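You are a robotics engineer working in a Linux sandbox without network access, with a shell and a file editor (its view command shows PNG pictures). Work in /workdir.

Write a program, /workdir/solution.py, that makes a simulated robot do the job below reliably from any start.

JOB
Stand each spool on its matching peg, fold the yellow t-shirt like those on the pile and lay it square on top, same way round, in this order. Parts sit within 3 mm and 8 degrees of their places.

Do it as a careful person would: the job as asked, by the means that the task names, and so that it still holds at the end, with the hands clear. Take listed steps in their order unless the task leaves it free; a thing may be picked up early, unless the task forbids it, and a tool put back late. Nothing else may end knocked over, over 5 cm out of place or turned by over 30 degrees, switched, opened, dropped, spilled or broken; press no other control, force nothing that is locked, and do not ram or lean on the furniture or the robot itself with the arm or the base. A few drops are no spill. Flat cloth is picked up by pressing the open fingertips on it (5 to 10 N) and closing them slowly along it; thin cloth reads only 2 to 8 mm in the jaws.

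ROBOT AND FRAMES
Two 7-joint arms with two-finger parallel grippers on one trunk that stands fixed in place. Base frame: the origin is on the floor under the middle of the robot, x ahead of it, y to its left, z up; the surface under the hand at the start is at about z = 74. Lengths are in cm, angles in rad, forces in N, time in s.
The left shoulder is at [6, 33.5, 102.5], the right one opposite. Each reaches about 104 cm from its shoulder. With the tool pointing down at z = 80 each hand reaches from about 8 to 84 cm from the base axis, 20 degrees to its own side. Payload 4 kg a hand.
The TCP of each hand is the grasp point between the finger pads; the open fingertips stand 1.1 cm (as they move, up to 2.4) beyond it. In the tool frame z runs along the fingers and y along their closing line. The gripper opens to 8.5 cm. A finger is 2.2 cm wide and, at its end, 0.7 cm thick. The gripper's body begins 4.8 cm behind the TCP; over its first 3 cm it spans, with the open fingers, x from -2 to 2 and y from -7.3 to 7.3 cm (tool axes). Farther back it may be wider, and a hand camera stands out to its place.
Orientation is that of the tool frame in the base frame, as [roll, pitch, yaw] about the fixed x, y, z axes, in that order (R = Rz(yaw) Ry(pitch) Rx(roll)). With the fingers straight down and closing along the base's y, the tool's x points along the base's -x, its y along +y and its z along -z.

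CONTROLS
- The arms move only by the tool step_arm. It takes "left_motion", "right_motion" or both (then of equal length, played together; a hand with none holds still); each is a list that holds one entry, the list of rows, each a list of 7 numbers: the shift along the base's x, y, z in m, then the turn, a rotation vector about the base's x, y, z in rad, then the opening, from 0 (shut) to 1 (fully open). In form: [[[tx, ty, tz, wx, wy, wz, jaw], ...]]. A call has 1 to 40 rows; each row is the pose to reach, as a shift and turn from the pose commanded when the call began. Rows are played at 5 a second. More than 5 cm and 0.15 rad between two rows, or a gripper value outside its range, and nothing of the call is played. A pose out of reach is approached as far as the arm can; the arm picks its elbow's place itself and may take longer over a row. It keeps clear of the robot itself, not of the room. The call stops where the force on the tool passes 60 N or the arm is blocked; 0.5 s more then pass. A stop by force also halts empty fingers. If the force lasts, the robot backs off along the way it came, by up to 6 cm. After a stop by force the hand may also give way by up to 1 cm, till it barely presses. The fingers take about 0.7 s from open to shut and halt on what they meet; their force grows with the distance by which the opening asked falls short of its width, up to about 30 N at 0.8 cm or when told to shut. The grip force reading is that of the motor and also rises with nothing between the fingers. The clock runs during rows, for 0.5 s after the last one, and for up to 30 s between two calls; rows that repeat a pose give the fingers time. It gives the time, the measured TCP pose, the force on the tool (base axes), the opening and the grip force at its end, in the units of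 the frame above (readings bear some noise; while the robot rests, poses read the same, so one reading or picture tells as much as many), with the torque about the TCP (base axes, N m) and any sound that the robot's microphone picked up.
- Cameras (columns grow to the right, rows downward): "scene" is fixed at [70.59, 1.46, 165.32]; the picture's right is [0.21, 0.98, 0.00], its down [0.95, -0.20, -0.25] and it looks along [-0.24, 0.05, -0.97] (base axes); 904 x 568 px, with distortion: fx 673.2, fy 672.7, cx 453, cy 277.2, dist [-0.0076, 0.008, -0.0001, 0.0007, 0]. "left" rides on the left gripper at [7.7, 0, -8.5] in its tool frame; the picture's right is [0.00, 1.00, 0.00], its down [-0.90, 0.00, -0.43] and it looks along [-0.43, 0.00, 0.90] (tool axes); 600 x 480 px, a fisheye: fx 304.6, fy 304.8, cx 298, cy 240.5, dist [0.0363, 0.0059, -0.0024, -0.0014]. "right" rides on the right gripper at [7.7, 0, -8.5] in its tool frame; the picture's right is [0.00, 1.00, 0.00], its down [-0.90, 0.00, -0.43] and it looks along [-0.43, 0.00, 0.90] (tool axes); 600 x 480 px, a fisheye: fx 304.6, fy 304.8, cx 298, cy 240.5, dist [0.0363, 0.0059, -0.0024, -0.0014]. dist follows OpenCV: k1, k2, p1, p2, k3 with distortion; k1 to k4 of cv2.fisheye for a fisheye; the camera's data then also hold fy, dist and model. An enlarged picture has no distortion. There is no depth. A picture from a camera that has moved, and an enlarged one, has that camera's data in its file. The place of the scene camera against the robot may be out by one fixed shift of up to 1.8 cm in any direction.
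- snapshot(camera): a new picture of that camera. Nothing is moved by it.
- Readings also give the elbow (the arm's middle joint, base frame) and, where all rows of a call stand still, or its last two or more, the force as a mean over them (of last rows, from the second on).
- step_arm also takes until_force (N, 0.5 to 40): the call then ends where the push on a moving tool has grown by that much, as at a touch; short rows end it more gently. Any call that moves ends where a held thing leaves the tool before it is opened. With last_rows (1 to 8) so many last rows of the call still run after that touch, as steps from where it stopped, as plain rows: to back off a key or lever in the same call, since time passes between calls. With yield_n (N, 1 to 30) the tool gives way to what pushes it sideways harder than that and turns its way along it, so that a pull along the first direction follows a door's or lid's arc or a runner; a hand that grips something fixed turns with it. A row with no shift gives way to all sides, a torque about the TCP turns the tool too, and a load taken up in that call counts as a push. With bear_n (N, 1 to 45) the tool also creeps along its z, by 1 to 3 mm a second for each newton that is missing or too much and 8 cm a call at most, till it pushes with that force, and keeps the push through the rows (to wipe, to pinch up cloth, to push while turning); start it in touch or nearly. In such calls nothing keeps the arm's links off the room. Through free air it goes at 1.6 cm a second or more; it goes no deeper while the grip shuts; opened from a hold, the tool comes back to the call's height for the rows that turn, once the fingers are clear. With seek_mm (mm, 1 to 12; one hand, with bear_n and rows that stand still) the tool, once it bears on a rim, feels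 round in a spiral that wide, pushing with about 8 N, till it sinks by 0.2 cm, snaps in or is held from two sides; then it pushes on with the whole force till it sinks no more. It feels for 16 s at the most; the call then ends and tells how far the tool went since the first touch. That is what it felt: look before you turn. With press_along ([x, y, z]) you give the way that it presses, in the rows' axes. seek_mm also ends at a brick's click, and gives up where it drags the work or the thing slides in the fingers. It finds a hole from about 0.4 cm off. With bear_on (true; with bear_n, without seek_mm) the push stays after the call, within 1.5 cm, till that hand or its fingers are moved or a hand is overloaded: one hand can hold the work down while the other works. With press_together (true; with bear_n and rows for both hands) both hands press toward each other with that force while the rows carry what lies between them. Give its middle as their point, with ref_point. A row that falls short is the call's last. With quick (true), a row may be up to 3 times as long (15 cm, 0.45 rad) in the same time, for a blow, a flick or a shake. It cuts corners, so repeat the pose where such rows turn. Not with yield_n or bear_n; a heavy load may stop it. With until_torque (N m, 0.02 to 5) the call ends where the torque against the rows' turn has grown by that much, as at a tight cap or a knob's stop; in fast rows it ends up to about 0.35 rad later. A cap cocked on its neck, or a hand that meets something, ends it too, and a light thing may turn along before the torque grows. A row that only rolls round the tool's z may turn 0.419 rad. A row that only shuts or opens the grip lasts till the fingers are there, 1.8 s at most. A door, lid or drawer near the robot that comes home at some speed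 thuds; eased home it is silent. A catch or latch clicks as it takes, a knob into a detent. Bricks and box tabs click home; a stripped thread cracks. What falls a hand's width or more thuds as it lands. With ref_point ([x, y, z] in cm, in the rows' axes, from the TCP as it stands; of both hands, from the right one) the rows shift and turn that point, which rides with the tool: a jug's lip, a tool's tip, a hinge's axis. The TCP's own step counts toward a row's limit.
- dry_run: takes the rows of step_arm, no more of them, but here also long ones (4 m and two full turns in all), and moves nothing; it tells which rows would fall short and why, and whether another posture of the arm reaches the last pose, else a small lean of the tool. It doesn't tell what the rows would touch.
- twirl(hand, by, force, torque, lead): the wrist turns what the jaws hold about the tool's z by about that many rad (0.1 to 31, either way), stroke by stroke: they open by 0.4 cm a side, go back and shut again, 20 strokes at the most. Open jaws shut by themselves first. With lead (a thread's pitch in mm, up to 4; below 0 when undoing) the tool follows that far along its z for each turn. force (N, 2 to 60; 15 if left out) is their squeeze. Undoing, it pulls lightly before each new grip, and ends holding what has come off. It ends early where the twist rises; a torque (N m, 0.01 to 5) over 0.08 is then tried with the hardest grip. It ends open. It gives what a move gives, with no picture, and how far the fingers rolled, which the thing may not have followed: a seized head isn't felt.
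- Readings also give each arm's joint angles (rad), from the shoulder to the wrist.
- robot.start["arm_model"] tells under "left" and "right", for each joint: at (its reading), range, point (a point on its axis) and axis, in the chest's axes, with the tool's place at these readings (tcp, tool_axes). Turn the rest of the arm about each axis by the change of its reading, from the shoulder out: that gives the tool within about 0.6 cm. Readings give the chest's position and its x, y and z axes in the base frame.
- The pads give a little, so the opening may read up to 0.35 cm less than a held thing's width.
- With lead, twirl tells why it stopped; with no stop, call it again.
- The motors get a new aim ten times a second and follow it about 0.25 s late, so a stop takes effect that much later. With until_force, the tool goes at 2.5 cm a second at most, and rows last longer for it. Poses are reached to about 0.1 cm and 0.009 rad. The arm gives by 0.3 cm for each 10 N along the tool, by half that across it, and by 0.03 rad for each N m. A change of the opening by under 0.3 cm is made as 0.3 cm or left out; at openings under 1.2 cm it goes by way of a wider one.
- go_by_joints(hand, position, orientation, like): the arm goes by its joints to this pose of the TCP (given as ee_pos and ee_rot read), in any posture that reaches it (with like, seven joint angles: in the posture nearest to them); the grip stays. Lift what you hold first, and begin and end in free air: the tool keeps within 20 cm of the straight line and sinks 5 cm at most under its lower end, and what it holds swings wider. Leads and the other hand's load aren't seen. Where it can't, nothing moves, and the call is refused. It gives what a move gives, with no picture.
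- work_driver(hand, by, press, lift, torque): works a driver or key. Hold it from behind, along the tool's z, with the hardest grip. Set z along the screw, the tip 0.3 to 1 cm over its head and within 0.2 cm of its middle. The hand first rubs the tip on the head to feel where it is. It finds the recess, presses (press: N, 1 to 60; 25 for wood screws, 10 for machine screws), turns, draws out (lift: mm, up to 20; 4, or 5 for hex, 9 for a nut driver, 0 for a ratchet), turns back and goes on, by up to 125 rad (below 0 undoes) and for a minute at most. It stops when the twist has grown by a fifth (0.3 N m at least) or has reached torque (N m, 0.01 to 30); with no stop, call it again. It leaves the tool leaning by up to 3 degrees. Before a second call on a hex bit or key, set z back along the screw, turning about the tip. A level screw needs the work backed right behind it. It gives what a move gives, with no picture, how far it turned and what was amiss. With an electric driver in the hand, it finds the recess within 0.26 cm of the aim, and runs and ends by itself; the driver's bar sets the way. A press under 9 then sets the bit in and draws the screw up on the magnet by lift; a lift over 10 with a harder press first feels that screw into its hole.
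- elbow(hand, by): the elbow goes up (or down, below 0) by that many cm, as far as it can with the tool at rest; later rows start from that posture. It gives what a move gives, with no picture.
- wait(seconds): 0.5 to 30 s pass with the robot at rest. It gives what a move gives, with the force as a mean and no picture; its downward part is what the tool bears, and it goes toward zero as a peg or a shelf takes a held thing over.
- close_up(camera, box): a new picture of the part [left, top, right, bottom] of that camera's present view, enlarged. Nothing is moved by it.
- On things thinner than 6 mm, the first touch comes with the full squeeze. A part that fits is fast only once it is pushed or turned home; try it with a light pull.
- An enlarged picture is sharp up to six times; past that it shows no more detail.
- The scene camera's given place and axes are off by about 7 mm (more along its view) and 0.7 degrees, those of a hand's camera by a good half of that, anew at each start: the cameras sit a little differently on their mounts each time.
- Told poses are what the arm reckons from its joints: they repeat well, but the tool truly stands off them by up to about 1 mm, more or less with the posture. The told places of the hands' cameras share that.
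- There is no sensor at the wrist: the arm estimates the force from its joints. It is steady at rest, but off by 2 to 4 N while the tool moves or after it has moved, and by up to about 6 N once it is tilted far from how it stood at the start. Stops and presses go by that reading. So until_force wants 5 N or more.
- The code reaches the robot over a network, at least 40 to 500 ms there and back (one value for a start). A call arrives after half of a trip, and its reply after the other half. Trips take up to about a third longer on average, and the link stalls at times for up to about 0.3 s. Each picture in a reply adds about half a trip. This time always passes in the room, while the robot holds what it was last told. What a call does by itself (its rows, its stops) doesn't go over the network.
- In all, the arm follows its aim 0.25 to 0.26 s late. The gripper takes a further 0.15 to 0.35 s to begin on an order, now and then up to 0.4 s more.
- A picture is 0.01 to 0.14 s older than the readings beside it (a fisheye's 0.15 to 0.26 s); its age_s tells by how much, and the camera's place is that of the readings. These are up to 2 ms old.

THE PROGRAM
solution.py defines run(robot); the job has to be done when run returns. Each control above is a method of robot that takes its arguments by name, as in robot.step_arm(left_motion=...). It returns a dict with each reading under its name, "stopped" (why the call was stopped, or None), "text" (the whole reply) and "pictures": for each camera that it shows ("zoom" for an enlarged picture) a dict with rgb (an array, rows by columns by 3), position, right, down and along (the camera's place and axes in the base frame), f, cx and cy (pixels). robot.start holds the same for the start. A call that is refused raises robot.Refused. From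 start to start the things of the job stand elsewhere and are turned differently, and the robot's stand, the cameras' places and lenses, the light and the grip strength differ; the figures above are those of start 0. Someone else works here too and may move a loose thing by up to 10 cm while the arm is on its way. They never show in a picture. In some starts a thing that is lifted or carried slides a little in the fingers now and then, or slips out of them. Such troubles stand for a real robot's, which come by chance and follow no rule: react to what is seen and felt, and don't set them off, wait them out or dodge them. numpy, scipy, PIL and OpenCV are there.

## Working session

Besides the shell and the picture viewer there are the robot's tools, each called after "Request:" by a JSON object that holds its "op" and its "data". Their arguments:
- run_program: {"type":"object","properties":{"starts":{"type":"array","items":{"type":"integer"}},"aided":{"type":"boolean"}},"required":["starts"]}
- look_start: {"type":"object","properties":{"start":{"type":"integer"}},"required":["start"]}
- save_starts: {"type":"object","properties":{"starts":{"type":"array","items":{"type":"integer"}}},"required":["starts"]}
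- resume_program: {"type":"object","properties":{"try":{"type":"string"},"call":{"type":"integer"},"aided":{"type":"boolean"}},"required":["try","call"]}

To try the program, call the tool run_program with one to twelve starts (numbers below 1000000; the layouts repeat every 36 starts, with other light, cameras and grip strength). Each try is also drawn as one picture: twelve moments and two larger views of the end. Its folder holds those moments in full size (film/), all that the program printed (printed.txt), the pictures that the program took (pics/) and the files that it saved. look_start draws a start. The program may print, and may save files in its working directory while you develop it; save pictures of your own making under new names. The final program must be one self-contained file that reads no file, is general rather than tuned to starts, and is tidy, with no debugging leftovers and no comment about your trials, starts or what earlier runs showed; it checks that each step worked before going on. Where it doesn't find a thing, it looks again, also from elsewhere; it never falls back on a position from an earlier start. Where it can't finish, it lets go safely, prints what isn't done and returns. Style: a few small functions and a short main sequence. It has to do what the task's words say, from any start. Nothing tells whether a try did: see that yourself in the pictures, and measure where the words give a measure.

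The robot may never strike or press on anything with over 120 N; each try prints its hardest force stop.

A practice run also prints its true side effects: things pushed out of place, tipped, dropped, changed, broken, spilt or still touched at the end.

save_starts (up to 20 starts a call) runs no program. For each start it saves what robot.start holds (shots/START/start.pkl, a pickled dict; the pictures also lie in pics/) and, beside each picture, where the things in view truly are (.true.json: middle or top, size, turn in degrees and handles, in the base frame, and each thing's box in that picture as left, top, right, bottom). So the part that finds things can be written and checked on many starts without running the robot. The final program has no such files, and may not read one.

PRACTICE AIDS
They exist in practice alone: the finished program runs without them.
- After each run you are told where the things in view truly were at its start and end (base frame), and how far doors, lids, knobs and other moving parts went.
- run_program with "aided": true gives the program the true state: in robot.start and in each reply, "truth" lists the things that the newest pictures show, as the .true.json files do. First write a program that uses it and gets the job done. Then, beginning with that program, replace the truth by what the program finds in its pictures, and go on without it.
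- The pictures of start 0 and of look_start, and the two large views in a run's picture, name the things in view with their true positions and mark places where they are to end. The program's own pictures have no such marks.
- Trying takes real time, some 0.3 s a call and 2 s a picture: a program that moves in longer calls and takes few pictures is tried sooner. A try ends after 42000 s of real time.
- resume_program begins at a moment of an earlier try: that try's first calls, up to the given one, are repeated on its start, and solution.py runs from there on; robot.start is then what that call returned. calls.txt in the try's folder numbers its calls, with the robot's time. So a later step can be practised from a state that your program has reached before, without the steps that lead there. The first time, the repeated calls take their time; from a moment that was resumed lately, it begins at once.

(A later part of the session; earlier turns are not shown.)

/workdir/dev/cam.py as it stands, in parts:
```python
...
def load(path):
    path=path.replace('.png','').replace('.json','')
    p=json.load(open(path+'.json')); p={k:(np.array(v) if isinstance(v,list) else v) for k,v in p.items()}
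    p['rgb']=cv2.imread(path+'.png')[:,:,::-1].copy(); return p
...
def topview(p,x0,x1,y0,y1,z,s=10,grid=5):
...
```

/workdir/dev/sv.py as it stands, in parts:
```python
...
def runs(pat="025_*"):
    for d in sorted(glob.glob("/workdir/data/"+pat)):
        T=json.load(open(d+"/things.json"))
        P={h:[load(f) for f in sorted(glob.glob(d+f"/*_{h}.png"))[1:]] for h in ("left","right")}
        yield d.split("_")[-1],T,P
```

```bash
cd /workdir; cat dev/base.py; ls runs | tr '\n' ' '; nproc; free -g; ls data
```

```text
import time
import numpy as np
import cv2
from scipy.spatial.transform import Rotation as Rot

DOWN = Rot.from_euler("xyz", [np.pi, 0, np.pi])
SHOULDER = {"left": np.array([6, 33.5, 102.5]), "right": np.array([6, -33.5, 102.5])}
REV = {"left": np.pi, "right": -np.pi}
HANDS = ("left", "right")
TIP = 2.35
T0 = 74.0

def ori(yaw=0.0, lean=0.0, tilt=0.0):
    """yaw 0: camera toward the robot. lean>0: fingers point toward the camera's side. tilt>0: toward tool +y"""
    return Rot.from_euler("z", yaw) * DOWN * Rot.from_euler("y", lean) * Rot.from_euler("x", -tilt)

def tcp(pose):
    """pose = x,y,z of the lowest fingertip point, yaw, lean, tilt, opening cm"""
    R = ori(*pose[3:6]); M = R.as_matrix()
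    off = TIP * M[:, 2] - 0.9 * np.clip(M[2, 0] * 6, -1, 1) * M[:, 0]
    return np.array(pose[:3]) - off, R

def reach(h, pose):
    p, R = tcp(pose)
    return np.linalg.norm(p - 31 * R.as_matrix()[:, 2] - SHOULDER[h])

class Rig:
    def __init__(s, robot):
        s.r = robot
        s.last = robot.start
        s.pos, s.rot, s.pose = {}, {}, {}
        for h in HANDS:
            s.sync(h)
    def sync(s, h):
        s.pos[h] = np.array(s.last[h + "_ee_pos"], float)
        s.rot[h] = Rot.from_euler("xyz", s.last[h + "_ee_rot"])
        M = s.rot[h].as_matrix()
        yaw = np.arctan2(-M[1, 0], -M[0, 0])
        mid = 2.5 if h == "left" else -2.5
        yaw = (yaw - mid + np.pi) % (2 * np.pi) - np.pi + mid
        lean = np.arcsin(M[2, 0])
        z = ori(yaw, lean).inv().apply(M[:, 2])
        pose = np.array([0, 0, 0, yaw, lean, np.arctan2(z[1], z[2]), s.pose[h][6] if h in s.pose else (s.last[h + "_gripper_width"] if s.last[h + "_grasp_force"] < 2 else 0)])
        pose[:3] = s.pos[h] - tcp(pose)[0]
        s.pose[h] = pose
    def rows(s, h, path):
        out = []
        for q in path:
            p, R = tcp(q)
            out.append([float(v) for v in [*((p - s.pos[h]) / 100), *(R * s.rot[h].inv()).as_rotvec(), np.clip(q[6] / 8.5, 0, 1)]])
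        return [out]
    def play(s, paths, **kw):
        n = max(len(p) for p in paths.values())
        paths = {h: list(p) + [p[-1]] * (n - len(p)) for h, p in paths.items()}
        for a in range(0, n, 40):
            t = time.time()
            s.last = s.r.step_arm(**{h + "_motion": s.rows(h, p[a:a + 40]) for h, p in paths.items()}, **kw)
            err = {}
            for h, p in paths.items():
                s.pose[h] = np.array(p[a:a + 40][-1], float)
                s.pos[h], s.rot[h] = tcp(s.pose[h])
                err[h] = np.round(s.last[h + "_ee_pos"] - s.pos[h], 2).tolist(), round((Rot.from_euler("xyz", s.last[h + "_ee_rot"]) * s.rot[h].inv()).magnitude(), 3)
                if s.last["stopped"] or kw or np.linalg.norm(err[h][0]) > 0.8: s.sync(h)
            print("rows", min(40, n - a), "real %.0f" % (time.time() - t), "clock", s.last["clock"], s.last["stopped"] or "",
                  *[f"\n   {h[0]} tip {np.round(s.pose[h][:3],2).tolist()} err {err[h]} F {s.last[h + '_force']} w {s.last[h + '_gripper_width']} g {s.last[h+'_grasp_force']}" for h in paths], flush=True)
            if s.last["stopped"]: break
        return s.last
    def go(s, step=4.0, turn=0.13, kw={}, **ways):
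        """ways: hand -> list of poses (equal count)"""
        out = {h: [] for h in ways}
        cur = {h: s.pose[h] for h in ways}
        for k in range(len(next(iter(ways.values())))):
            nxt = {h: np.array([c if v is None else v for c, v in zip(cur[h], ways[h][k])], float) for h in ways}
            n = max(int(np.ceil(max(1, (np.linalg.norm((nxt[h] - cur[h])[:3]) + 2.5 * np.abs(nxt[h] - cur[h])[4:6].sum()) / step, np.linalg.norm((nxt[h] - cur[h])[3:6]) / turn))) for h in ways)
            for h in ways: out[h] += [cur[h] + (nxt[h] - cur[h]) * i / n for i in range(1, n + 1)]
            cur = nxt
        return s.play(out, **kw)
    def shirt(s):
        for t in s.last.get("truth", []):
            if t["name"] == "yellow t-shirt":
                print({k: v for k, v in t.items() if k not in("name","corners")}); return t

def D(dx=0, dy=0, dz=0, yaw=0, lean=0, tilt=0, w=0):
    return np.array([dx, dy, dz, yaw, lean, tilt, w], float)

def least_lean(h, poses, lo=0.0, lim=70.5):
    for lean in np.arange(lo, 1.0, 0.02):
        if all(reach(h, [*p[:4], lean, *p[5:]]) < lim for p in poses): break
    return lean


def snap(g, hands=HANDS, scene=True):
    for h in hands: g.r.snapshot(camera=h)
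    if scene: g.r.close_up(camera="scene", box=[60,150,530,568])

def pinch(g, P, inward, follow=1.0, n=9):
    g.go(**{h: [P[h] + D(dz=7)] for h in P})
    g.go(**{h: [P[h] + D(dz=1.5), P[h] + D(dz=.6), P[h], P[h]] for h in P}, step=3)
    paths = {}
    for h, d in inward.items():
        w = P[h][6]
        paths[h] = [P[h] + D(d[0] * follow * f * (w - .4) / 2, d[1] * follow * f * (w - .4) / 2, .15 * f, w=-f * w) for f in [*np.linspace(0, 1 - 1.2 / w, n)[1:], 1, 1]]
    return g.play(paths)

def side_fold(g, x0, yc, s, half=9.0, zend=(1.3, 1.4)):
    w = 4.4
    spots = {"left": (2.2, 11.9), "right": (29.5, 19.6)}
    P = {}
    for h, (u, v) in spots.items():
        p = np.array([x0 + u, yc + s * (v + w / 2), T0 - .15, REV[h], 0, s * .04, w])
        q = p.copy(); q[1] = yc + s * (2 * half - v - 4)
        top = p.copy(); top[2] += 8
        p[4] = least_lean(h, [p, q, top], 0.5 if h == "left" and s > 0 else .3)
        P[h] = p
    pinch(g, P, {h: (0, -s) for h in HANDS})
    snap(g, scene=False)
    paths = {}
    for (h, (u, v)), ze in zip(spots.items(), zend):
        d = v + .2 - half
        p = g.pose[h]
        paths[h] = []
        for t in np.linspace(0, np.pi, 13)[1:]:
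            k = 1 - 0.1 * abs(np.sin(2 * t))
            q = p.copy(); q[1] = yc + s * (half + d * k * np.cos(t)); q[2] = T0 + .4 + (ze - .4) * t / np.pi + (d-.3) * k * np.sin(t)
            paths[h].append(q)
    g.play(paths)
    snap(g, scene=False)
    g.play({h: [g.pose[h] + D(w=2)] + [g.pose[h] + D(dy=-s * k, w=2) for k in (1, 2.5, 4, 5)] + [g.pose[h] + D(dy=-s * 5.5, dz=k, w=2) for k in (2, 5, 9)] for h in HANDS})
    snap(g, scene=False)
    g.shirt()

def half_fold(g, x0, yc, xf=48.6):
    w, e = 4.6, 3.4
    S = {"left": 1, "right": -1}
    P = {h: np.array([x0 + e - w / 2, yc + 6 * s, T0 - .05, 1.5 * np.pi * s, -.3, .08 * s, w]) for h, s in S.items()}
    pinch(g, P, {h: (1, 0) for h in HANDS})
    snap(g)
    R = 19.1 - e
    P = dict(g.pose)
    def at(x, z): return {h: np.array([x, P[h][1], z, *P[h][3:]]) for h in HANDS}
    t0 = .35
    way = [at(P["left"][0] - 2, T0 + 1.5), at(xf - R * np.cos(t0), T0 + .5 + R * np.sin(t0))]
    g.go(**{h: [p[h] for p in way] for h in HANDS}, step=2)
    snap(g); g.shirt()
    way = []
    for t in np.linspace(t0, np.pi, 21)[1:]:
        k = 1 - .08 * min(1, (t - t0) / .5) - .04 * abs(np.sin(2 * t)) * (t > 1.57)
        way.append(at(xf - R * k * np.cos(t), T0 + .5 + R * k * np.sin(t) + 2.3 * max(0, t / 1.57 - 1)))
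    g.play({h: [p[h] for p in way[:10]] for h in HANDS})
    snap(g); g.shirt()
    g.play({h: [p[h] for p in way[10:]] for h in HANDS})
    snap(g); g.shirt()
    g.play({h: [g.pose[h] + D(w=2.5)] + [g.pose[h] + D(dx=k, dz=.2, w=2.5) for k in (1, 2.5, 4, 5)] + [g.pose[h] + D(dx=5.5, dz=k, w=2.5) for k in (2, 5, 9)] for h in HANDS})
    snap(g, scene=False)
    g.shirt()

def lift_packet(g, xf, yc, e=3.6, w=4.8, depth=0.0):
    P = {"right": np.array([xf + e - w / 2, yc, T0 + depth, -1.5 * np.pi, 0, -.08, w])}
    pinch(g, P, {"right": (1, 0)})
    side(g)
    p = g.pose["right"]
    L = 20.2 - e
    g.go(right=[p + D(dx=L * (1 - np.cos(t)) * .9, dz=L * np.sin(t) * .95) for t in np.linspace(0, 1.57, 6)[1:]] + [[p[0] + L*.9, None, T0 + 26, None, None, 0, None]], step=3)
    side(g); g.shirt()

def side(g, box=[200, 120, 400, 320]):
    g.r.close_up(camera="left", box=box)

def lay_packet(g, c, turn, e=3.6, top=78.0, drag=2.0):
    L = 20.2 - e
    a = np.array([np.cos(turn), np.sin(turn)])
    def at(s, z, tilt): return np.array([*(np.array(c) + a * s), z, -.5 * np.pi + turn, 0, tilt, 0])
    g.go(right=[at(10 + drag, top + L + 4, .3)], step=3)
    side(g); g.shirt()
    way = [at(10 + drag, top + L + .5, .3)]
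    for f in np.linspace(0, 1, 9)[1:]:
        t = f * np.pi / 2
        k = 1 - .1 * np.sin(2 * t)
        way.append(at(10 + drag * (1 - f) - L * k * np.sin(t), top + .5 + 1.2 * f + L * k * np.cos(t), .3 + .4 * f))
    g.go(right=way[:5], step=2); side(g)
    g.go(right=way[5:], step=2); side(g); g.shirt()
    g.r.snapshot(camera="right")
    p = g.pose["right"]
    g.play({"right": [p + D(w=2, dz=.3)] + [p + D(*(-a * k), dz=.3, w=2) for k in (1, 2.5, 4, 5)] + [p + D(*(-a * 5.5), dz=k, w=2) for k in (2, 5, 9)]})
    side(g); g.shirt()
    g.go(right=[[c[0] - 5, c[1], 100, 0, 0, 0, 8.5]])
    g.r.snapshot(camera="right")
    g.r.close_up(camera="right", box=[150, 120, 450, 400])
004_start7 005_start7 006_start7 007_start7 008_start7 009_start7 010_start7 011_start7 012_start0 012_start15 012_start2 012_start33 013_start7 014_start7 015_start7 016_start7 017_start7 018_start7 019_start7 020_start7 021_start7 022_start7 023_start7 024_start36 024_start37 024_start38 024_start39 024_start40 024_start41 024_start42 024_start43 024_start44 024_start45 024_start46 024_start47 025_start11 025_start12 025_start13 025_start14 025_start16 025_start17 025_start20 025_start22 025_start26 025_start31 025_start39 025_start9 026_start15 026_start18 026_start19 026_start21 026_start23 026_start24 027_start25 027_start27 2
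               total        used        free      shared  buff/cache   available
Mem:               3           0           3           0           0           3
Swap:              0           0           0
025_start11
025_start12
025_start13
025_start14
025_start16
025_start17
025_start20
025_start22
025_start26
025_start31
025_start39
025_start9
026_start15
026_start18
026_start19
026_start21
026_start23
026_start24
027_start25
027_start27
```

```bash
cd /workdir; cat dev/t9.py; cat dev/cam.py; cat dev/data.py; python3 -c "
import pickle
L=pickle.load(open('dev/layouts.pkl','rb'))
for k,v in L.items(): print(k,[round(float(x),1) for x in v])
"; ls runs/022*; ls runs/022*/pics | head -50
```

```text
from dev.sv import *
for f in "a_motion b_vision c_spools d_cloth_vision".split(): exec(open(f'src/{f}.py').read())
import pickle,time
M=pickle.load(open('dev/mounts.pkl','rb'))
np.set_printoptions(precision=2,suppress=True,linewidth=200)
ims=[];ims2=[]
for n,T,P in runs():
    t0=time.time()
    v=View(P["right"][1],M[n,"right"]); o=find_outline(v,np.array([68,-20]),74.3,YELLOW)
    pl,mis=fit_edge(o,shirt_edge(),[-.5,0,.5]); c=np.array(T["yellow t-shirt"]["centre"][:2])-[.5,0]
    g=T["folded green t-shirt"]; tp=Place(np.array(g["centre"][:2]),np.radians(g["yaw"]+90))
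    v2=View(P["right"][0],M[n,"right"]); o2=find_outline(v2,np.array([65,-55]),77.3,GREEN)
    p2,m2=fit_edge(o2,box_edge(18.5,17),[-.4,.4]); w=tp.within(o2)
    print(n,pl.centre-c,"%.1f mis %.2f"%(np.degrees(pl.angle),mis),"| pile",tp.within(p2.centre),"%.1f mis %.1f"%(np.degrees(p2.angle-tp.angle),m2),w.min(0),w.max(0),"%.1fs"%(time.time()-t0))
    sp=grid((0,0),13,10); im=v2.colours(tp.centre+sp@np.array([heading(tp.angle),heading(tp.angle+np.pi/2)]),77.3)[...,::-1].astype(np.uint8).copy()
    cv2.polylines(im,[np.int32((box_edge(19.9,18)[:,::-1]+13)*10)],1,(255,0,255)); ims.append(im[::-1,::-1])
cv2.imwrite("dev/o.jpg",np.vstack([np.hstack(ims[:6]),np.hstack(ims[6:])]))
import glob
L={}
for f in glob.glob("runs/02[4-9]*/things.json"):
    T=json.load(open(f)); g=T.get("folded green t-shirt")
    if g: L[int(f.split("start")[1].split("/")[0])%36]=(T["yellow t-shirt"]["centre"][0]-20.5,T["yellow t-shirt"]["centre"][1],*g["centre"][:2],g["yaw"]+90)
from dev.data import start
for i in range(36):
    T=start(i)[1]; g=T.get("folded green t-shirt")
    if i not in L: L[i]=(T["yellow t-shirt"]["centre"][0]-20.5,T["yellow t-shirt"]["centre"][1],*(g["centre"][:2]+[g["yaw"]+90] if g else [None]*3))
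print(" ".join(f"{i}:{L[i]}".replace(" ","") for i in range(36))); pickle.dump(L,open("dev/layouts.pkl","wb"))
import json, numpy as np, cv2
def load(path):
    path=path.replace('.png','').replace('.json','')
    p=json.load(open(path+'.json')); p={k:(np.array(v) if isinstance(v,list) else v) for k,v in p.items()}
    p['rgb']=cv2.imread(path+'.png')[:,:,::-1].copy(); return p
def project(p, P):
    d=np.asarray(P,float)-p['position']
    x,y,z=d@p['right'],d@p['down'],d@p['along']
    m=p.get('model'); k=p.get('dist')
    if m=='fisheye':
        r=np.hypot(x,y)+1e-9; t=np.arctan2(r,z); td=t*(1+k[0]*t**2+k[1]*t**4+k[2]*t**6+k[3]*t**8)
        u,v=x/r*td,y/r*td
    else:
        u,v=x/z,y/z
        if k is not None:
            r2=u*u+v*v; s=1+k[0]*r2+k[1]*r2**2+k[4]*r2**3
            u,v=u*s+2*k[2]*u*v+k[3]*(r2+2*u*u), v*s+k[2]*(r2+2*v*v)+2*k[3]*u*v
    return np.stack([p['f']*u+p['cx'],p.get('fy',p['f'])*v+p['cy']],-1)
def topview(p,x0,x1,y0,y1,z,s=10,grid=5):
    # far x at top, left y at left (as the robot sees it)
    xs=x1-(np.arange(int((x1-x0)*s))+.5)/s; ys=y1-(np.arange(int((y1-y0)*s))+.5)/s
    X,Y=np.meshgrid(xs,ys,indexing='ij')
    uv=project(p,np.stack([X,Y,np.full_like(X,z)],-1)).astype(np.float32)
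    im=cv2.remap(p['rgb'],uv[...,0],uv[...,1],cv2.INTER_LINEAR)[:,:,::-1].copy()
    if grid:
        ov=im.copy()
        for x in np.arange(np.ceil(x0/grid)*grid,x1,grid):
            r=int((x1-x)*s); cv2.line(ov,(0,r),(im.shape[1],r),(255,255,255),1); cv2.putText(im,'%g'%x,(0,r-2),0,.4,(255,0,255),1); cv2.putText(ov,'%g'%x,(0,r-2),0,.4,(255,0,255),1)
        for y in np.arange(np.ceil(y0/grid)*grid,y1,grid):
            c=int((y1-y)*s); cv2.line(ov,(c,0),(c,im.shape[0]),(255,255,255),1); cv2.putText(im,'%g'%y,(c+2,10),0,.4,(255,0,255),1); cv2.putText(ov,'%g'%y,(c+2,10),0,.4,(255,0,255),1)
        im=cv2.addWeighted(im,.75,ov,.25,0)
    return im
import json,pickle,numpy as np
def start(i):
    th={}
    for c in ('scene','left','right'):
        for t in json.load(open(f'/workdir/shots/{i}/pics/000_{c}.true.json'))['things']: th[t['name']]=t
    return pickle.load(open(f'/workdir/shots/{i}/start.pkl','rb')),th
12 [47.0, -20.0, 68.5, -57.7, 38.0]
6 [47.0, -20.0, 58.0, -53.8, 4.0]
15 [47.0, -30.0, 66.7, -67.9, -23.0]
10 [47.0, -20.0, 62.5, -56.3, -13.0]
24 [47.0, -25.0, 55.9, -58.0, 2.0]
1 [47.0, -15.0, 62.1, -50.7, 7.0]
31 [47.0, -20.0, 67.5, -59.2, 26.0]
11 [47.0, -15.0, 67.3, -52.5, 13.0]
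9 [47.0, -10.0, 57.7, -45.1, -7.0]
19 [47.0, -25.0, 68.8, -61.5, -23.0]
8 [47.0, -20.0, 61.7, -55.5, -25.0]
26 [47.0, -15.0, 58.1, -53.1, 3.0]
21 [47.0, -20.0, 60.5, -54.1, 5.0]
3 [47.0, -10.0, 59.3, -45.4, -15.0]
18 [47.0, -20.0, 71.5, -57.2, 5.0]
5 [52.0, -25.0, 68.2, -60.7, 4.0]
27 [47.0, -15.0, 58.9, -52.5, 4.0]
14 [47.0, -20.0, 65.3, -56.7, -8.0]
23 [52.0, -25.0, 75.3, -62.7, 32.0]
17 [47.0, -25.0, 64.3, -61.7, 1.0]
16 [52.0, -25.0, 67.6, -62.8, -6.0]
7 [47.0, -15.0, 59.0, -51.8, -20.0]
25 [47.0, -30.0, 63.7, -66.8, -14.0]
4 [47.0, -20.0, 61.1, -58.6, 9.0]
13 [47.0, -20.0, 70.3, -56.8, 36.0]
2 [47.0, -20.0, 63.1, -57.3, -25.0]
0 [52.0, -15.0, 72.7, -51.3, 5.0]
22 [47.0, -10.0, 58.6, -46.5, 12.0]
20 [47.0, -15.0, 60.1, -53.6, 16.0]
calls.txt
film.png
printed.txt
solution.pyTraceback (most recent call last):
  File "<string>", line 4, in <module>
    for k,v in L.items(): print(k,[round(float(x),1) for x in v])
                                         ~~~~~^^^
TypeError: float() argument must be a string or a real number, not 'NoneType'
ls: cannot access 'runs/022*/pics': No such file or directory
```

```bash
cd /workdir; for r in 019 020 021 022 023; do echo "=== $r"; awk '/^def run/,0' runs/${r}_start7/solution.py; done; python3 -c "
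import pickle
L=pickle.load(open('dev/layouts.pkl','rb'))
print({k:v for k,v in L.items() if k in (28,29,30,32,33,34,35)})"
```

```text
=== 019
def run(robot):
    arms = Arms(robot)
    def look():
        arms.reading = {**arms.reading, **robot.close_up(camera="scene", box=[60,150,500,568])}; shirt_truth(arms)
    c = np.array([67.2, -15.3])
    def both(t):
        return {"left": slanted("left", c - 10.5 * heading(t), 74.1, 1.5 * np.pi + t, 0, .35), "right": slanted("right", c + 10.5 * heading(t), 74.45, -.5 * np.pi + t, 0, .35)}
    arms.travel({h: moved(p, up=4) for h, p in both(0).items()}, 86)
    arms.go({h: [moved(p, up=1.2), p] for h, p in both(0).items()}, step=1.5, pressing=True)
    way = [both(t) for t in np.linspace(0, -np.pi, 27)[1:]]
    arms.go({h: [p[h] for p in way[:13]] for h in HANDS}, pressing=True)
    look()
    arms.go({h: [p[h] for p in way[13:]] for h in HANDS}, pressing=True)
    arms.go({h: [moved(arms.aim[h], up=6), moved(arms.aim[h], (-5, 12 * SIDE[h]), 12)] for h in HANDS})
    look()
=== 020
def run(robot):
    arms = Arms(robot)
    def look():
        arms.reading = {**arms.reading, **robot.close_up(camera="scene", box=[60,100,430,470])}; shirt_truth(arms)
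    o, ang = np.array([48.0, -16.37]), np.radians(3.55)
    a, b = heading(ang), heading(ang + np.pi / 2)
    e, w = 5.0, 5.4
    grips = {h: pose(o + (e - w / 2) * a + 6.2 * s * b, 74.2, 1.5 * np.pi * s + ang, -.35, .08 * s, w) for h, s in SIDE.items()}
    pinch(arms, grips, {h: a for h in HANDS})
    robot.snapshot(camera="left")
    yc = -15.5
    def both(x, z, tilt=0): return {h: pose((x, yc + 6.2 * s), z, 1.5 * np.pi * s, -.35, tilt * s, 0) for h, s in SIDE.items()}
    def go(way, **k): arms.go({h: [p[h] for p in way] for h in HANDS}, **k)
    xf, n, t0 = 48.6, 20.4 - e, .35
    go([both(50.5, 76), both(xf - n * np.cos(t0), 74.8 + n * np.sin(t0))], step=2.5)
    way = []
    for t in np.linspace(t0, np.pi, 19)[1:]:
        k = 1 - .08 * min(1, (t - t0) / .5) - .06 * abs(np.sin(2 * t)) * (t > 1.57) - .1 * np.sin(t) ** 4
        way.append(both(xf - n * k * np.cos(t), 74.8 + n * k * np.sin(t) + 2.0 * max(0, t / 1.57 - 1)))
    go(way[:12]); look(); robot.snapshot(camera="left")
    go(way[12:]); look()
    arms.play({h: [moved(arms.aim[h], width=2.5)] for h in HANDS})
    arms.go({h: [moved(arms.aim[h], (5, 0), .2), moved(arms.aim[h], (5.5, 0), 6), moved(arms.aim[h], (0, 12 * SIDE[h]), 12)] for h in HANDS}, step=2)
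    arms.go({"left": [pose((56, 14), 92, np.pi / 2, 1.5)], "right": [pose((51, -15), 98, -np.pi, .1)]})
    robot.close_up(camera="right", box=[170, 60, 430, 320])
    side(arms, (190, 170, 410, 390)); shirt_truth(arms)
=== 021
def run(robot):
    arms = Arms(robot)
    def look():
        arms.reading = {**arms.reading, **robot.close_up(camera="scene", box=[60,100,430,470])}; shirt_truth(arms)
    o, ang = np.array([48.0, -16.37]), np.radians(3.55)
    a, b = heading(ang), heading(ang + np.pi / 2)
    e, w = 6.4, 6.0
    grips = {h: pose(o + (e - w / 2) * a + 7.0 * s * b, 74.2, 1.5 * np.pi * s + ang, -.35, .08 * s, w) for h, s in SIDE.items()}
    pinch(arms, grips, {h: a for h in HANDS})
    robot.snapshot(camera="left")
    yc = -15.5
    def both(x, z, tilt=0): return {h: pose((x, yc + 7.25 * s), z, 1.5 * np.pi * s, -.35, tilt * s, 0) for h, s in SIDE.items()}
    def go(way, **k): arms.go({h: [p[h] for p in way] for h in HANDS}, **k)
    xf, n, t0 = 48.6, 20.9 - e, .35
    go([both(50.5, 76), both(xf - n * np.cos(t0), 74.8 + n * np.sin(t0))], step=2.5)
    way = []
    for t in np.linspace(t0, np.pi, 19)[1:]:
        k = 1 - .08 * min(1, (t - t0) / .5) - .06 * abs(np.sin(2 * t)) * (t > 1.57) - .1 * np.sin(t) ** 4
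        way.append(both(xf - n * k * np.cos(t), 74.8 + n * k * np.sin(t) + 2.0 * max(0, t / 1.57 - 1)))
    go(way[:12]); look(); robot.snapshot(camera="left")
    go(way[12:]); look()
    arms.play({h: [moved(arms.aim[h], width=2.5)] for h in HANDS})
    arms.go({h: [moved(arms.aim[h], (6, 0), .0), moved(arms.aim[h], (6.5, 0), 6), moved(arms.aim[h], (0, 12 * SIDE[h]), 12)] for h in HANDS}, step=2)
    arms.go({"left": [pose((56, 14), 92, np.pi / 2, 1.5)], "right": [pose((54, -15), 98, -np.pi, .1)]})
    robot.close_up(camera="right", box=[170, 60, 430, 320])
    side(arms, (190, 170, 410, 390)); shirt_truth(arms)
=== 022
def run(robot):
    arms = Arms(robot)
    def look():
        arms.reading = {**arms.reading, **robot.close_up(camera="left", box=[215, 150, 385, 320])}; shirt_truth(arms, C, TURN)
    a, b = heading(TURN), heading(TURN + np.pi / 2)
    c0 = np.array([59.0, -15.3]); gap = 6.5
    S = C + (9.7 + gap + 9.7) * a
    def pressing(c, ang):
        p = pose(c - 2.5 * heading(ang), 73.8, ang - np.pi, 0, 0, 8.5)
        lean = .45
        return moved(p, up=.9 * np.sin(lean) + 1.25 * (1 - np.cos(lean)), lean=lean)
    p = pressing(c0, 0)
    arms.go({"left": [pose((58, 12), 100, np.pi / 2 + .3, 1.1)], "right": [moved(p, z=86)]})
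    arms.go(R([moved(p, up=3.5), moved(p, up=1.2), p]), step=2.5, pressing=True)
    arms.go(R([pressing(S + 20 * b, TURN), pressing(S, TURN)]), step=3, pressing=True)
    arms.go(R([moved(arms.aim["right"], up=6), pose(S - 8 * a, 96, TURN - np.pi, .2)]))
    arms.reading = {**arms.reading, **robot.snapshot(camera="right")}; shirt_truth(arms, C, TURN)
    tau = .55
    def scoop(s, z, w):
        back = 2.35 - ext(w)
        return at(s + w / 2 * np.cos(tau) + back * np.sin(tau), z + (w / 2 + .7) * np.sin(tau) - back * np.cos(tau), tau, w)
    s0 = 9.7 + gap
    arms.go(R([scoop(s0 - .8, 82, 6), scoop(s0 - .8, 75.5, 6)]))
    arms.go(R([scoop(s0 - .8, 74.05, 6)] * 2), step=.8, pressing=True)
    look()
    arms.play(R([scoop(s0 - .8 + 3.7 * f, 74.05, 6 * (1 - f)) for f in np.linspace(0, .8, 9)[1:]] + [scoop(s0 + 2.9, 74.15, 0)] * 2), pressing=True)
    look()
    arms.go(R([at(s0 + 1.5, 79, tau), at(s0 - 2, 82.5, tau + .1), at(10, 84, .75)]), step=2.5)
    look()
    arms.go(R([at(0, 83, .8)]), step=2.5)
    look()
    arms.go(R([at(-5, 81.3, .8), at(-7.2, 79.2, .8)]), step=2)
    look()
    arms.play(R([moved(arms.aim["right"], up=.7, width=2.5)]))
    p = arms.aim["right"]
    arms.go(R([moved(p, -a * 4.5, .3), moved(p, -a * 5.5, 6), pose(C - 4 * a, 99, TURN - np.pi, .1)]), step=3)
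    robot.close_up(camera="right", box=[170, 60, 430, 320])
    look()
=== 023
def run(robot):
    arms = Arms(robot)
    def look():
        arms.reading = {**arms.reading, **robot.close_up(camera="left", box=[300, 20, 450, 170])}; shirt_truth(arms, C, TURN); pile_truth(arms)
    a, b = heading(TURN), heading(TURN + np.pi / 2)
    s0, tau = 16.2, .55
    arms.go(R([at(s0 + 1.5, 79, tau), at(s0 - 2, 83, tau), at(9, 86.5, tau), at(3, 88, tau)]), step=2.5)
    look()
    arms.go(R([at(-1.8, 88.5, tau)]), step=2.5)
    look()
    arms.go(R([at(-5.3, 85, tau), at(-7.3, 81.5, .5), at(-7.6, 79.2, .5)]), step=2)
    look()
    arms.play(R([moved(arms.aim["right"], up=.5, width=2.5)]))
    p = arms.aim["right"]
    arms.go(R([moved(p, -a * 4.0, .3), moved(p, -a * 4.5, 6, tilt=.3)]), step=2)
    arms.go(R([pose(C - 4 * a, 99, TURN - np.pi, .1)]))
    robot.close_up(camera="right", box=[170, 60, 430, 320])
    look()
{28: (47.0, -20.0, None, None, None), 29: (47.0, -20.0, None, None, None), 30: (47.0, -20.0, None, None, None), 32: (47.0, -25.0, 69.1, -63.5, 14.0), 33: (52.0, -10.0, None, None, None), 34: (47.0, -20.0, None, None, None), 35: (47.0, -20.0, 56.3, -53.8, -2.0)}
```

```bash
cd /workdir; for r in 019 021 022 023; do echo "=== $r"; cut -c1-330 runs/${r}_start7/printed.txt | head -40; done
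```

```text
=== 019
  [ 49.2] n28 9s   | l [56.7, -15.3, 78.49, 4.71, -0.25, 0.25, 0.0] e[0.05, 0.04, -0.0] F2.2 w0.00 g32 | r [77.7, -15.3, 78.76, -1.57, 0.09, 0.34, 0.0] e[0.01, 0.01, -0.07] F1.1 w0.00 g32
  [ 50.5] n3 8s   | l [56.7, -15.3, 74.49, 4.71, -0.25, 0.25, 0.0] e[0.05, -0.05, 0.06] F1.8 w0.00 g32 | r [77.7, -15.3, 74.76, -1.57, 0.09, 0.34, 0.0] e[0.04, -0.04, 0.1] F3.8 w0.00 g32
  [ 55.6] n22 66s   | l [67.2, -4.8, 74.49, 3.14, 0.3, 0.18, 0.0] e[0.03, 0.06, 0.04] F3.0 w0.00 g32 | r [67.2, -25.8, 74.79, -3.14, 0.35, -0.04, 0.0] e[0.15, -0.17, 0.19] F3.7 w0.00 g32
  SHIRT c [67.2, -15.5, 74.6] top 76.2 open 0.54 neck [68.1, -33.5, 74.2] corners [[63.2, 4.2, 75.7], [69.3, 4.6, 75.8], [61.9, -24.8, 75.2], [71.7, -25.3, 75.8]]
  [ 61.5] n21 70s   | l [77.7, -15.3, 74.65, 1.57, 0.3, -0.42, 0.0] e[0.05, 0.04, -0.0] F1.4 w0.00 g33 | r [56.7, -15.3, 74.79, -4.71, -0.12, -0.33, 0.0] e[0.06, -0.16, 0.04] F4.3 w0.00 g32
  [ 63.5] n6 13s   | l [72.7, -3.3, 86.65, 1.57, 0.3, -0.42, 0.0] e[0.09, 0.09, 0.01] F0.2 w0.00 g32 | r [51.7, -27.3, 86.79, -4.71, -0.12, -0.33, 0.0] e[-0.08, 0.0, -0.05] F0.3 w0.00 g32
  SHIRT c [67.1, -15.3, 74.6] top 76.2 open 0.54 neck [49.2, -16.3, 74.2] corners [[86.8, -10.9, 75.7], [87.2, -17.0, 75.8], [57.9, -9.9, 75.0], [57.4, -20.0, 75.6]]
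=== 021
  [ 69.0] n29 8s NOT-ARRIVED  | l [50.96, -9.17, 79.2, 4.77, -0.35, 0.08, 6.0] e[11.11, 3.14, 6.1] F0.9 w3.04 g0 | r [51.83, -23.15, 79.2, -4.65, -0.35, -0.08, 6.0] e[0.02, -2.07, 6.17] F0.6 w3.09 g0
   TEXT 5.76, 87.61] | right_ee_rot: [-2.937, 0.234, -1.538] | right_force: [-1.2, -0.1, 0.6] | right_torque: [-0.24, -0.17, 0.11] | right_gripper_width: 3.09 | right_grasp_force: 0.0 | right_joint angles: [0.272, 0.461, 0.377, 1.969, -0.7, 0.67, -0.967] | right_elbow: [24.39, -28.49, 140.09] | left joints allow a turn about the
  [ 73.9] n17 7s   | l [50.96, -9.17, 79.2, 4.77, -0.35, 0.08, 6.0] e[0.03, 0.1, -0.05] F0.4 w6.05 g0 | r [51.83, -23.15, 79.2, -4.65, -0.35, -0.08, 6.0] e[-0.08, -0.04, -0.02] F0.8 w6.01 g0
  [ 75.6] n5 13s   | l [50.96, -9.17, 74.2, 4.77, -0.35, 0.08, 6.0] e[0.02, 0.04, -0.01] F2.1 w6.05 g0 | r [51.83, -23.15, 74.2, -4.65, -0.35, -0.08, 6.0] e[-0.08, 0.01, 0.06] F1.8 w6.01 g0
  [ 78.8] n10 52s   | l [53.75, -9.0, 74.35, 4.77, -0.35, 0.08, 0.0] e[0.02, -0.13, 0.38] F7.1 w0.48 g41 | r [54.62, -22.97, 74.35, -4.65, -0.35, -0.08, 0.0] e[0.01, -0.06, 0.15] F2.6 w0.48 g40
  [ 81.5] n9 48s   | l [34.98, -8.25, 79.77, 4.71, -0.35, 0.0, 0.0] e[0.0, 0.11, 0.01] F1.9 w0.48 g40 | r [34.98, -22.75, 79.77, -4.71, -0.35, 0.0, 0.0] e[-0.09, -0.02, 0.05] F-0.3 w0.44 g40
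  [ 84.5] n12 61s   | l [55.71, -8.25, 85.17, 4.71, -0.35, 0.0, 0.0] e[0.03, -0.02, -0.07] F0.6 w0.48 g40 | r [55.71, -22.75, 85.17, -4.71, -0.35, 0.0, 0.0] e[-0.01, 0.01, -0.02] F0.7 w0.44 g40
  SHIRT c [55.6, -15.0, 77.8] top 87.8 open 0.28 neck [54.5, -15.6, 84.7] corners [[66.5, -11.7, 75.7], [66.7, -18.0, 75.8], [55.1, -9.9, 81.6], [58.5, -9.9, 76.2]]
  [ 86.9] n6 49s   | l [61.94, -8.25, 76.8, 4.71, -0.35, 0.0, 0.0] e[0.05, -0.0, 0.04] F-0.4 w0.48 g40 | r [61.94, -22.75, 76.8, -4.71, -0.35, 0.0, 0.0] e[0.04, -0.03, 0.03] F2.3 w0.44 g40
  SHIRT c [58.1, -15.0, 75.4] top 79.5 open 0.26 neck [60.7, -15.6, 77.0] corners [[66.3, -11.7, 75.9], [66.1, -17.8, 76.2], [60.6, -10.1, 75.7], [58.8, -9.5, 74.8]]
  [ 88.6] n1 32s   | l [61.94, -8.25, 76.8, 4.71, -0.35, 0.0, 2.5] e[0.02, 0.03, 0.0] F-1.0 w2.48 g0 | r [61.94, -22.75, 76.8, -4.71, -0.35, 0.0, 2.5] e[-0.01, -0.01, 0.04] F1.8 w2.44 g0
  [ 92.2] n15 36s   | l [61.94, 3.75, 88.8, 4.71, -0.35, 0.0, 2.5] e[-0.03, 0.04, 0.02] F-0.4 w2.48 g0 | r [61.94, -34.75, 88.8, -4.71, -0.35, 0.0, 2.5] e[-0.07, -0.06, 0.01] F-0.5 w2.44 g0
  [ 99.4] n29 18s NOT-ARRIVED stopped in row 26 (left hand): the arm was blocked (upper arm on something outside); the commanded pose is now the measured one | l [56.0, 14.0, 92.0, 1.57, 1.5, 0.0, 8.5] e[0.99, -3.1, -0.21] F0.9 w7.88 g0 | r [54.0, -15.0, 98.0, -3.14, 0.1, 0.0, 8.5] e[1.28, -3.22, -1.46] F0.7 w7.96 g0
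   TEXT lbow: [25.32, -25.2, 139.1] | left joints allow a turn about the tool's z of: [3.142, -5.934] | right joints allow a turn about the tool's z of: [3.316, -4.363] | the left upper arm leant on something, up to 37 N | chest position: [0.01, -0.01, 102.5] | chest axes: [[1.0, 0.0, 0.0], [0.0, 1.0, 0.0], [0.0, 0.0, 1.0]] | ha
  SHIRT c [58.5, -14.9, 75.4] top 78.1 open 0.28 neck [68.5, -14.5, 75.2] corners [[66.3, -11.5, 75.4], [66.4, -17.5, 75.5], [60.7, -10.1, 76.6], [58.8, -9.5, 74.9]]
=== 022
  [ 98.6] n25 9s   | l [58.0, 12.0, 100.0, 1.87, 1.1, 0.0, 8.5] e[0.08, 0.02, -0.02] F-1.3 w8.32 g0 | r [56.5, -15.3, 86.0, -3.14, 0.45, 0.0, 8.5] e[0.11, 0.14, 0.05] F0.1 w8.48 g0
  [100.4] n6 11s   | r [56.5, -15.3, 74.32, -3.14, 0.45, 0.0, 8.5] e[0.09, -0.0, 0.02] F4.4 w8.53 g0
  [105.4] n21 77s   | r [80.99, -59.8, 74.32, -3.49, 0.45, 0.0, 8.5] e[0.05, 0.01, 0.1] F2.6 w8.48 g0
  [107.5] n7 18s   | r [75.82, -57.92, 96.0, -3.49, 0.2, 0.0, 8.5] e[0.03, 0.04, 0.04] F0.8 w8.48 g0
  SHIRT c [25.1, 0.8, 75.3] top 77.9 open 0.28 neck [35.1, 1.4, 74.7] corners [[32.8, 4.7, 75.1], [33.2, -1.7, 75.5], [27.3, 5.7, 76.7], [25.3, 6.3, 74.9]]
  [111.4] n15 6s   | r [76.11, -58.03, 77.03, -1.92, 0.0, 0.55, 6.0] e[0.14, 0.05, 0.07] F0.3 w6.01 g0
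  [112.7] n3 4s   | r [76.11, -58.03, 75.58, -1.92, 0.0, 0.55, 6.0] e[0.13, 0.1, 0.19] F4.1 w5.96 g0
  SHIRT c [25.1, 0.8, 75.3] top 77.9 open 0.28 neck [35.1, 1.4, 74.7] corners [[32.8, 4.7, 75.1], [33.2, -1.7, 75.5], [27.3, 5.7, 76.7], [25.3, 6.3, 74.9]]
  [116.9] n10 58s   | r [76.91, -58.32, 74.58, -1.92, 0.0, 0.55, 0.0] e[0.22, 0.12, 0.32] F3.6 w0.40 g39
  SHIRT c [25.2, 0.9, 75.3] top 77.8 open 0.26 neck [35.1, 1.4, 74.6] corners [[32.8, 4.7, 75.1], [33.0, -1.6, 75.5], [27.2, 5.6, 76.7], [25.3, 6.3, 74.9]]
  [119.0] n6 35s   | r [68.4, -55.22, 84.0, -1.92, 0.0, 0.75, 0.0] e[0.08, 0.08, 0.08] F-0.2 w0.40 g40
  SHIRT c [13.6, 0.6, 78.7] top 85.9 open 0.21 neck [22.3, 0.8, 74.2] corners [[20.2, 4.5, 75.1], [20.2, -2.4, 75.4], [15.4, 5.5, 77.1], [12.7, 5.2, 76.5]]
  [121.0] n5 31s   | r [59.0, -51.8, 83.0, -1.92, 0.0, 0.8, 0.0] e[0.08, 0.02, 0.07] F1.1 w0.40 g40
  SHIRT c [5.9, 0.5, 79.7] top 84.8 open 0.23 neck [13.4, 0.6, 74.8] corners [[13.0, 4.1, 75.1], [12.8, -2.2, 75.7], [8.6, 5.5, 80.2], [6.4, 6.2, 79.4]]
  [122.9] n5 27s   | r [52.23, -49.34, 79.2, -1.92, 0.0, 0.8, 0.0] e[0.05, 0.08, 0.05] F2.8 w0.40 g40
  SHIRT c [-0.4, 0.6, 79.4] top 81.8 open 0.26 neck [9.0, 0.6, 78.3] corners [[8.2, 4.1, 78.8], [7.9, -1.7, 79.5], [1.9, 5.3, 80.6], [0.3, 6.4, 79.0]]
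  [124.5] n1 27s   | r [52.23, -49.34, 79.9, -1.92, 0.0, 0.8, 2.5] e[0.08, 0.06, 0.04] F-0.2 w2.48 g0
  [125.5] n18 11s NOT-ARRIVED  | r [55.24, -50.43, 99.0, -3.49, 0.1, 0.0, 8.5] e[-3.57, 1.37, -19.02] F-0.7 w2.48 g0
   TEXT ht_torque: [0.02, -0.11, -0.04] | right_gripper_width: 2.48 | right_grasp_force: 0.0 | right_joint angles: [-0.183, 0.709, 0.206, 2.529, 0.115, -0.892, 1.395] | right_elbow: [32.88, -38.51, 134.29] | right hand out of reach, approached as far as the arm can: row 1 (row 1: joint 4 at its end (1 is at the shoulder); short 
  SHIRT c [-0.3, 0.6, 79.4] top 81.8 open 0.26 neck [9.0, 0.6, 78.3] corners [[8.3, 4.2, 78.8], [7.9, -1.7, 79.5], [2.0, 5.3, 80.6], [0.3, 6.4, 79.0]]
=== 023
  [120.0] n11 144s   | r [61.82, -52.83, 88.0, -1.92, 0.0, 0.55, 0.0] e[-0.16, -0.07, -0.24] F-0.6 w0.40 g40
  SHIRT c [6.6, 0.3, 82.1] top 89.9 open 0.19 neck [13.4, 0.3, 75.2] corners [[12.4, 4.2, 75.9], [12.4, -2.3, 76.2], [8.9, 5.4, 81.1], [6.1, 5.3, 80.5]]
  PILE [('green', [58.9, -51.8], None), ('blue', [59.3, -51.5], None)]
  [121.3] n2 39s   | r [57.31, -51.18, 88.5, -1.92, 0.0, 0.55, 0.0] e[0.03, 0.0, -0.02] F0.5 w0.40 g40
  SHIRT c [1.8, 0.6, 83.0] top 90.6 open 0.21 neck [10.0, 0.8, 78.0] corners [[8.2, 4.7, 79.0], [8.4, -2.1, 79.4], [3.5, 5.5, 81.4], [0.9, 5.4, 81.0]]
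  PILE [('green', [58.9, -51.8], None), ('blue', [59.3, -51.5], None)]
  [123.8] n8 90s   | r [51.86, -49.2, 79.2, -1.92, 0.0, 0.5, 0.0] e[0.01, 0.04, 0.05] F3.9 w0.40 g40
  SHIRT c [-1.2, 0.5, 79.4] top 81.8 open 0.26 neck [8.7, 0.6, 78.9] corners [[6.8, 4.3, 79.6], [6.8, -2.0, 79.9], [1.3, 5.4, 80.5], [-0.5, 6.2, 78.9]]
  PILE [('green', [58.9, -51.8], None), ('blue', [59.3, -51.5], None)]
  [125.4] n1 88s   | r [51.86, -49.2, 79.7, -1.92, 0.0, 0.5, 2.5] e[-0.02, -0.0, -0.03] F-0.7 w2.48 g0
  [127.6] n6 65s   | r [47.63, -47.66, 85.7, -1.92, 0.0, 0.3, 2.5] e[0.01, -0.01, -0.03] F0.1 w2.48 g0
  [131.0] n13 8s   | r [55.24, -50.43, 99.0, -3.49, 0.1, 0.0, 8.5] e[0.05, -0.01, -0.07] F-1.0 w8.53 g0
  SHIRT c [-1.2, 0.5, 79.4] top 81.9 open 0.26 neck [8.6, 0.6, 78.8] corners [[6.9, 4.4, 79.6], [6.8, -2.1, 79.9], [1.3, 5.4, 80.5], [-0.5, 6.2, 78.9]]
  PILE [('green', [58.9, -51.8], None), ('blue', [59.3, -51.5], None)]
```

View /workdir/runs/023_start7/film.png

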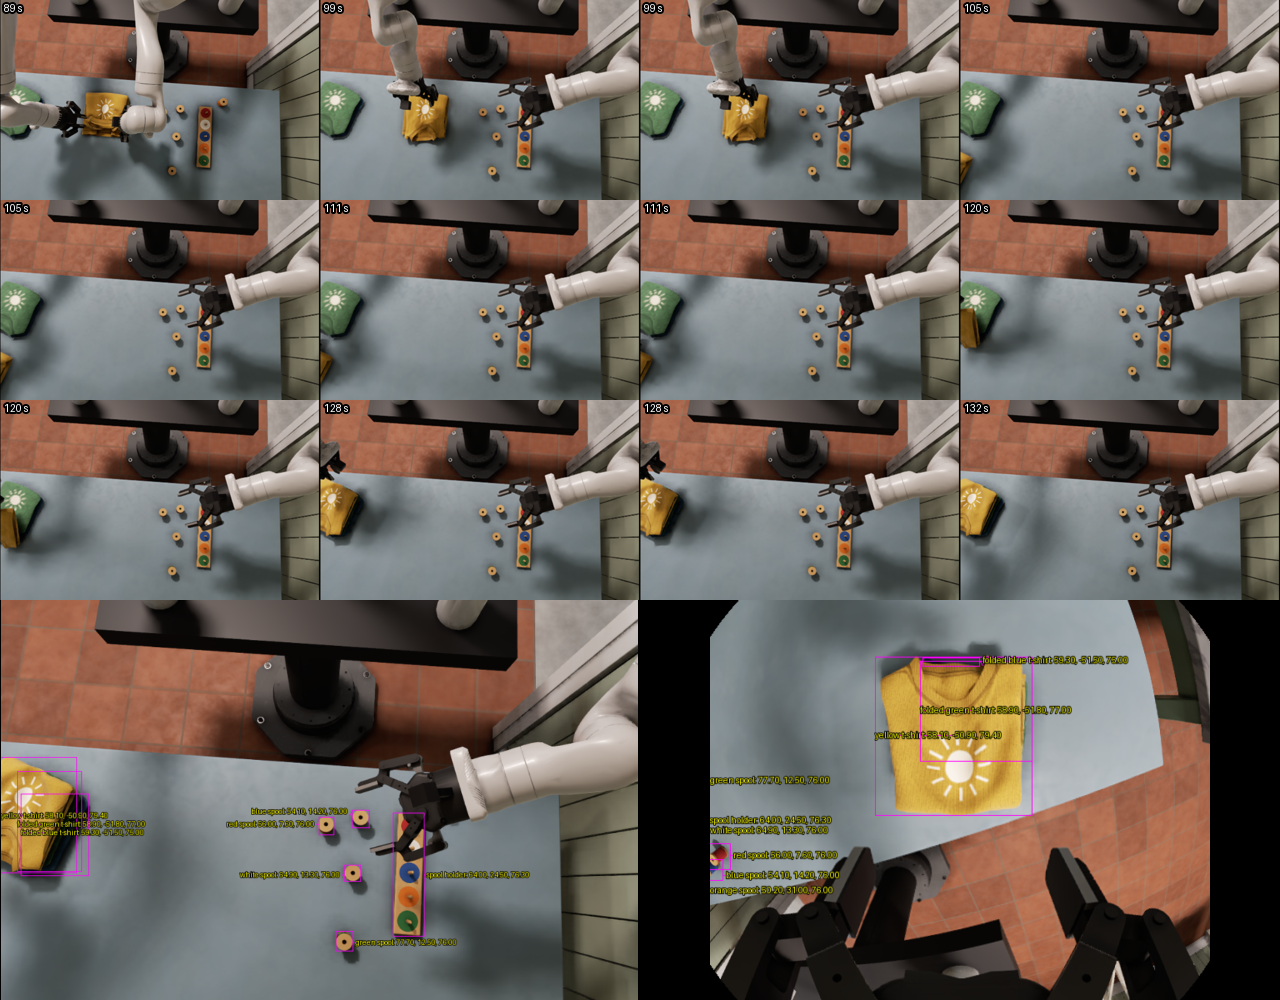

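View /workdir/dev/o.jpg

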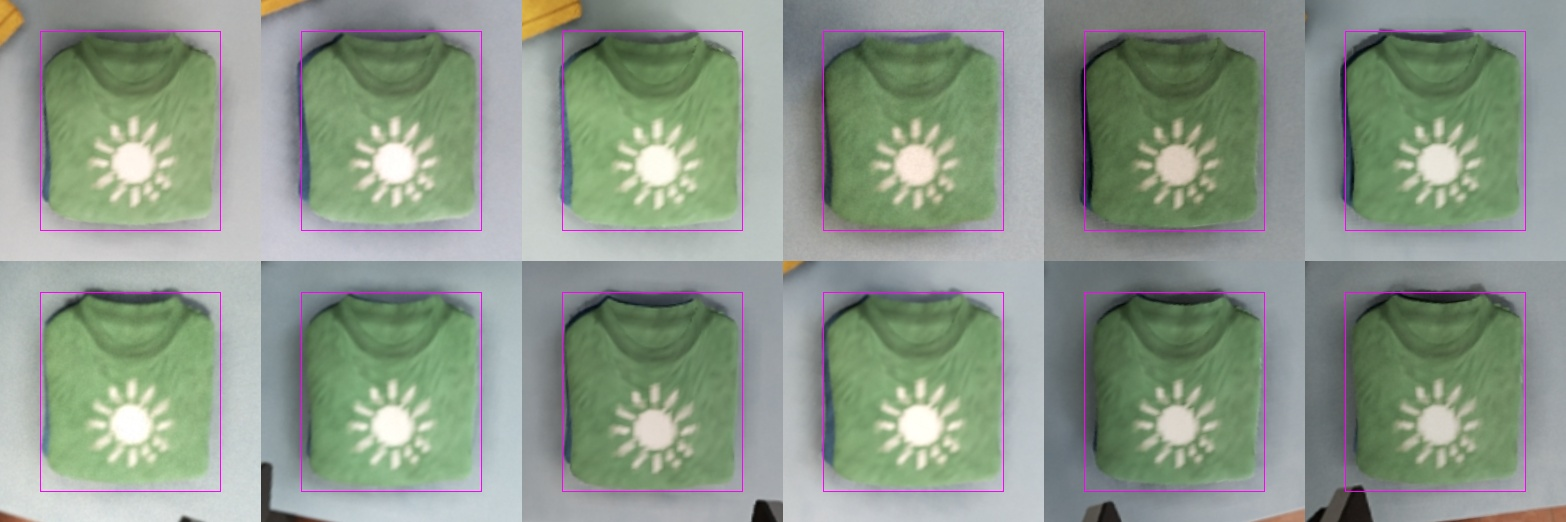

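```bash
cd /workdir; cat > dev/t10.py <<'E'
from dev.sv import *
from dev.cam import topview
import pickle
L=pickle.load(open('dev/layouts.pkl','rb'))
ims=[]
for n,T,P in list(runs("026_*"))[:6]+list(runs("027_*"))[:1]+list(runs("025_start13")):
    im=topview(P["right"][0],35,135,-115,-15,74,s=4,grid=10)
    k=int(n[5:])%36; x0,yc,px,py,t=L[k]; t=np.radians(t); a=np.array([np.cos(t),np.sin(t)]); b=np.array([-a[1],a[0]])
    c=np.array([px,py])+25.9*a
    q=np.array([c+i*9.8*a+j*9*b for i,j in ((1,1),(1,-1),(-1,-1),(-1,1))])
    cv2.polylines(im,[np.int32(np.stack([(-15-q[:,1])*4,(135-q[:,0])*4],1))],1,(0,0,255)); cv2.putText(im,n,(150,30),0,.6,(0,0,255),2)
    ims.append(im)
cv2.imwrite("dev/o.jpg",np.vstack([np.hstack(ims[:4]),np.hstack(ims[4:8])]))
E
dev/py dev/t10.py
```

```text
(no output)
```

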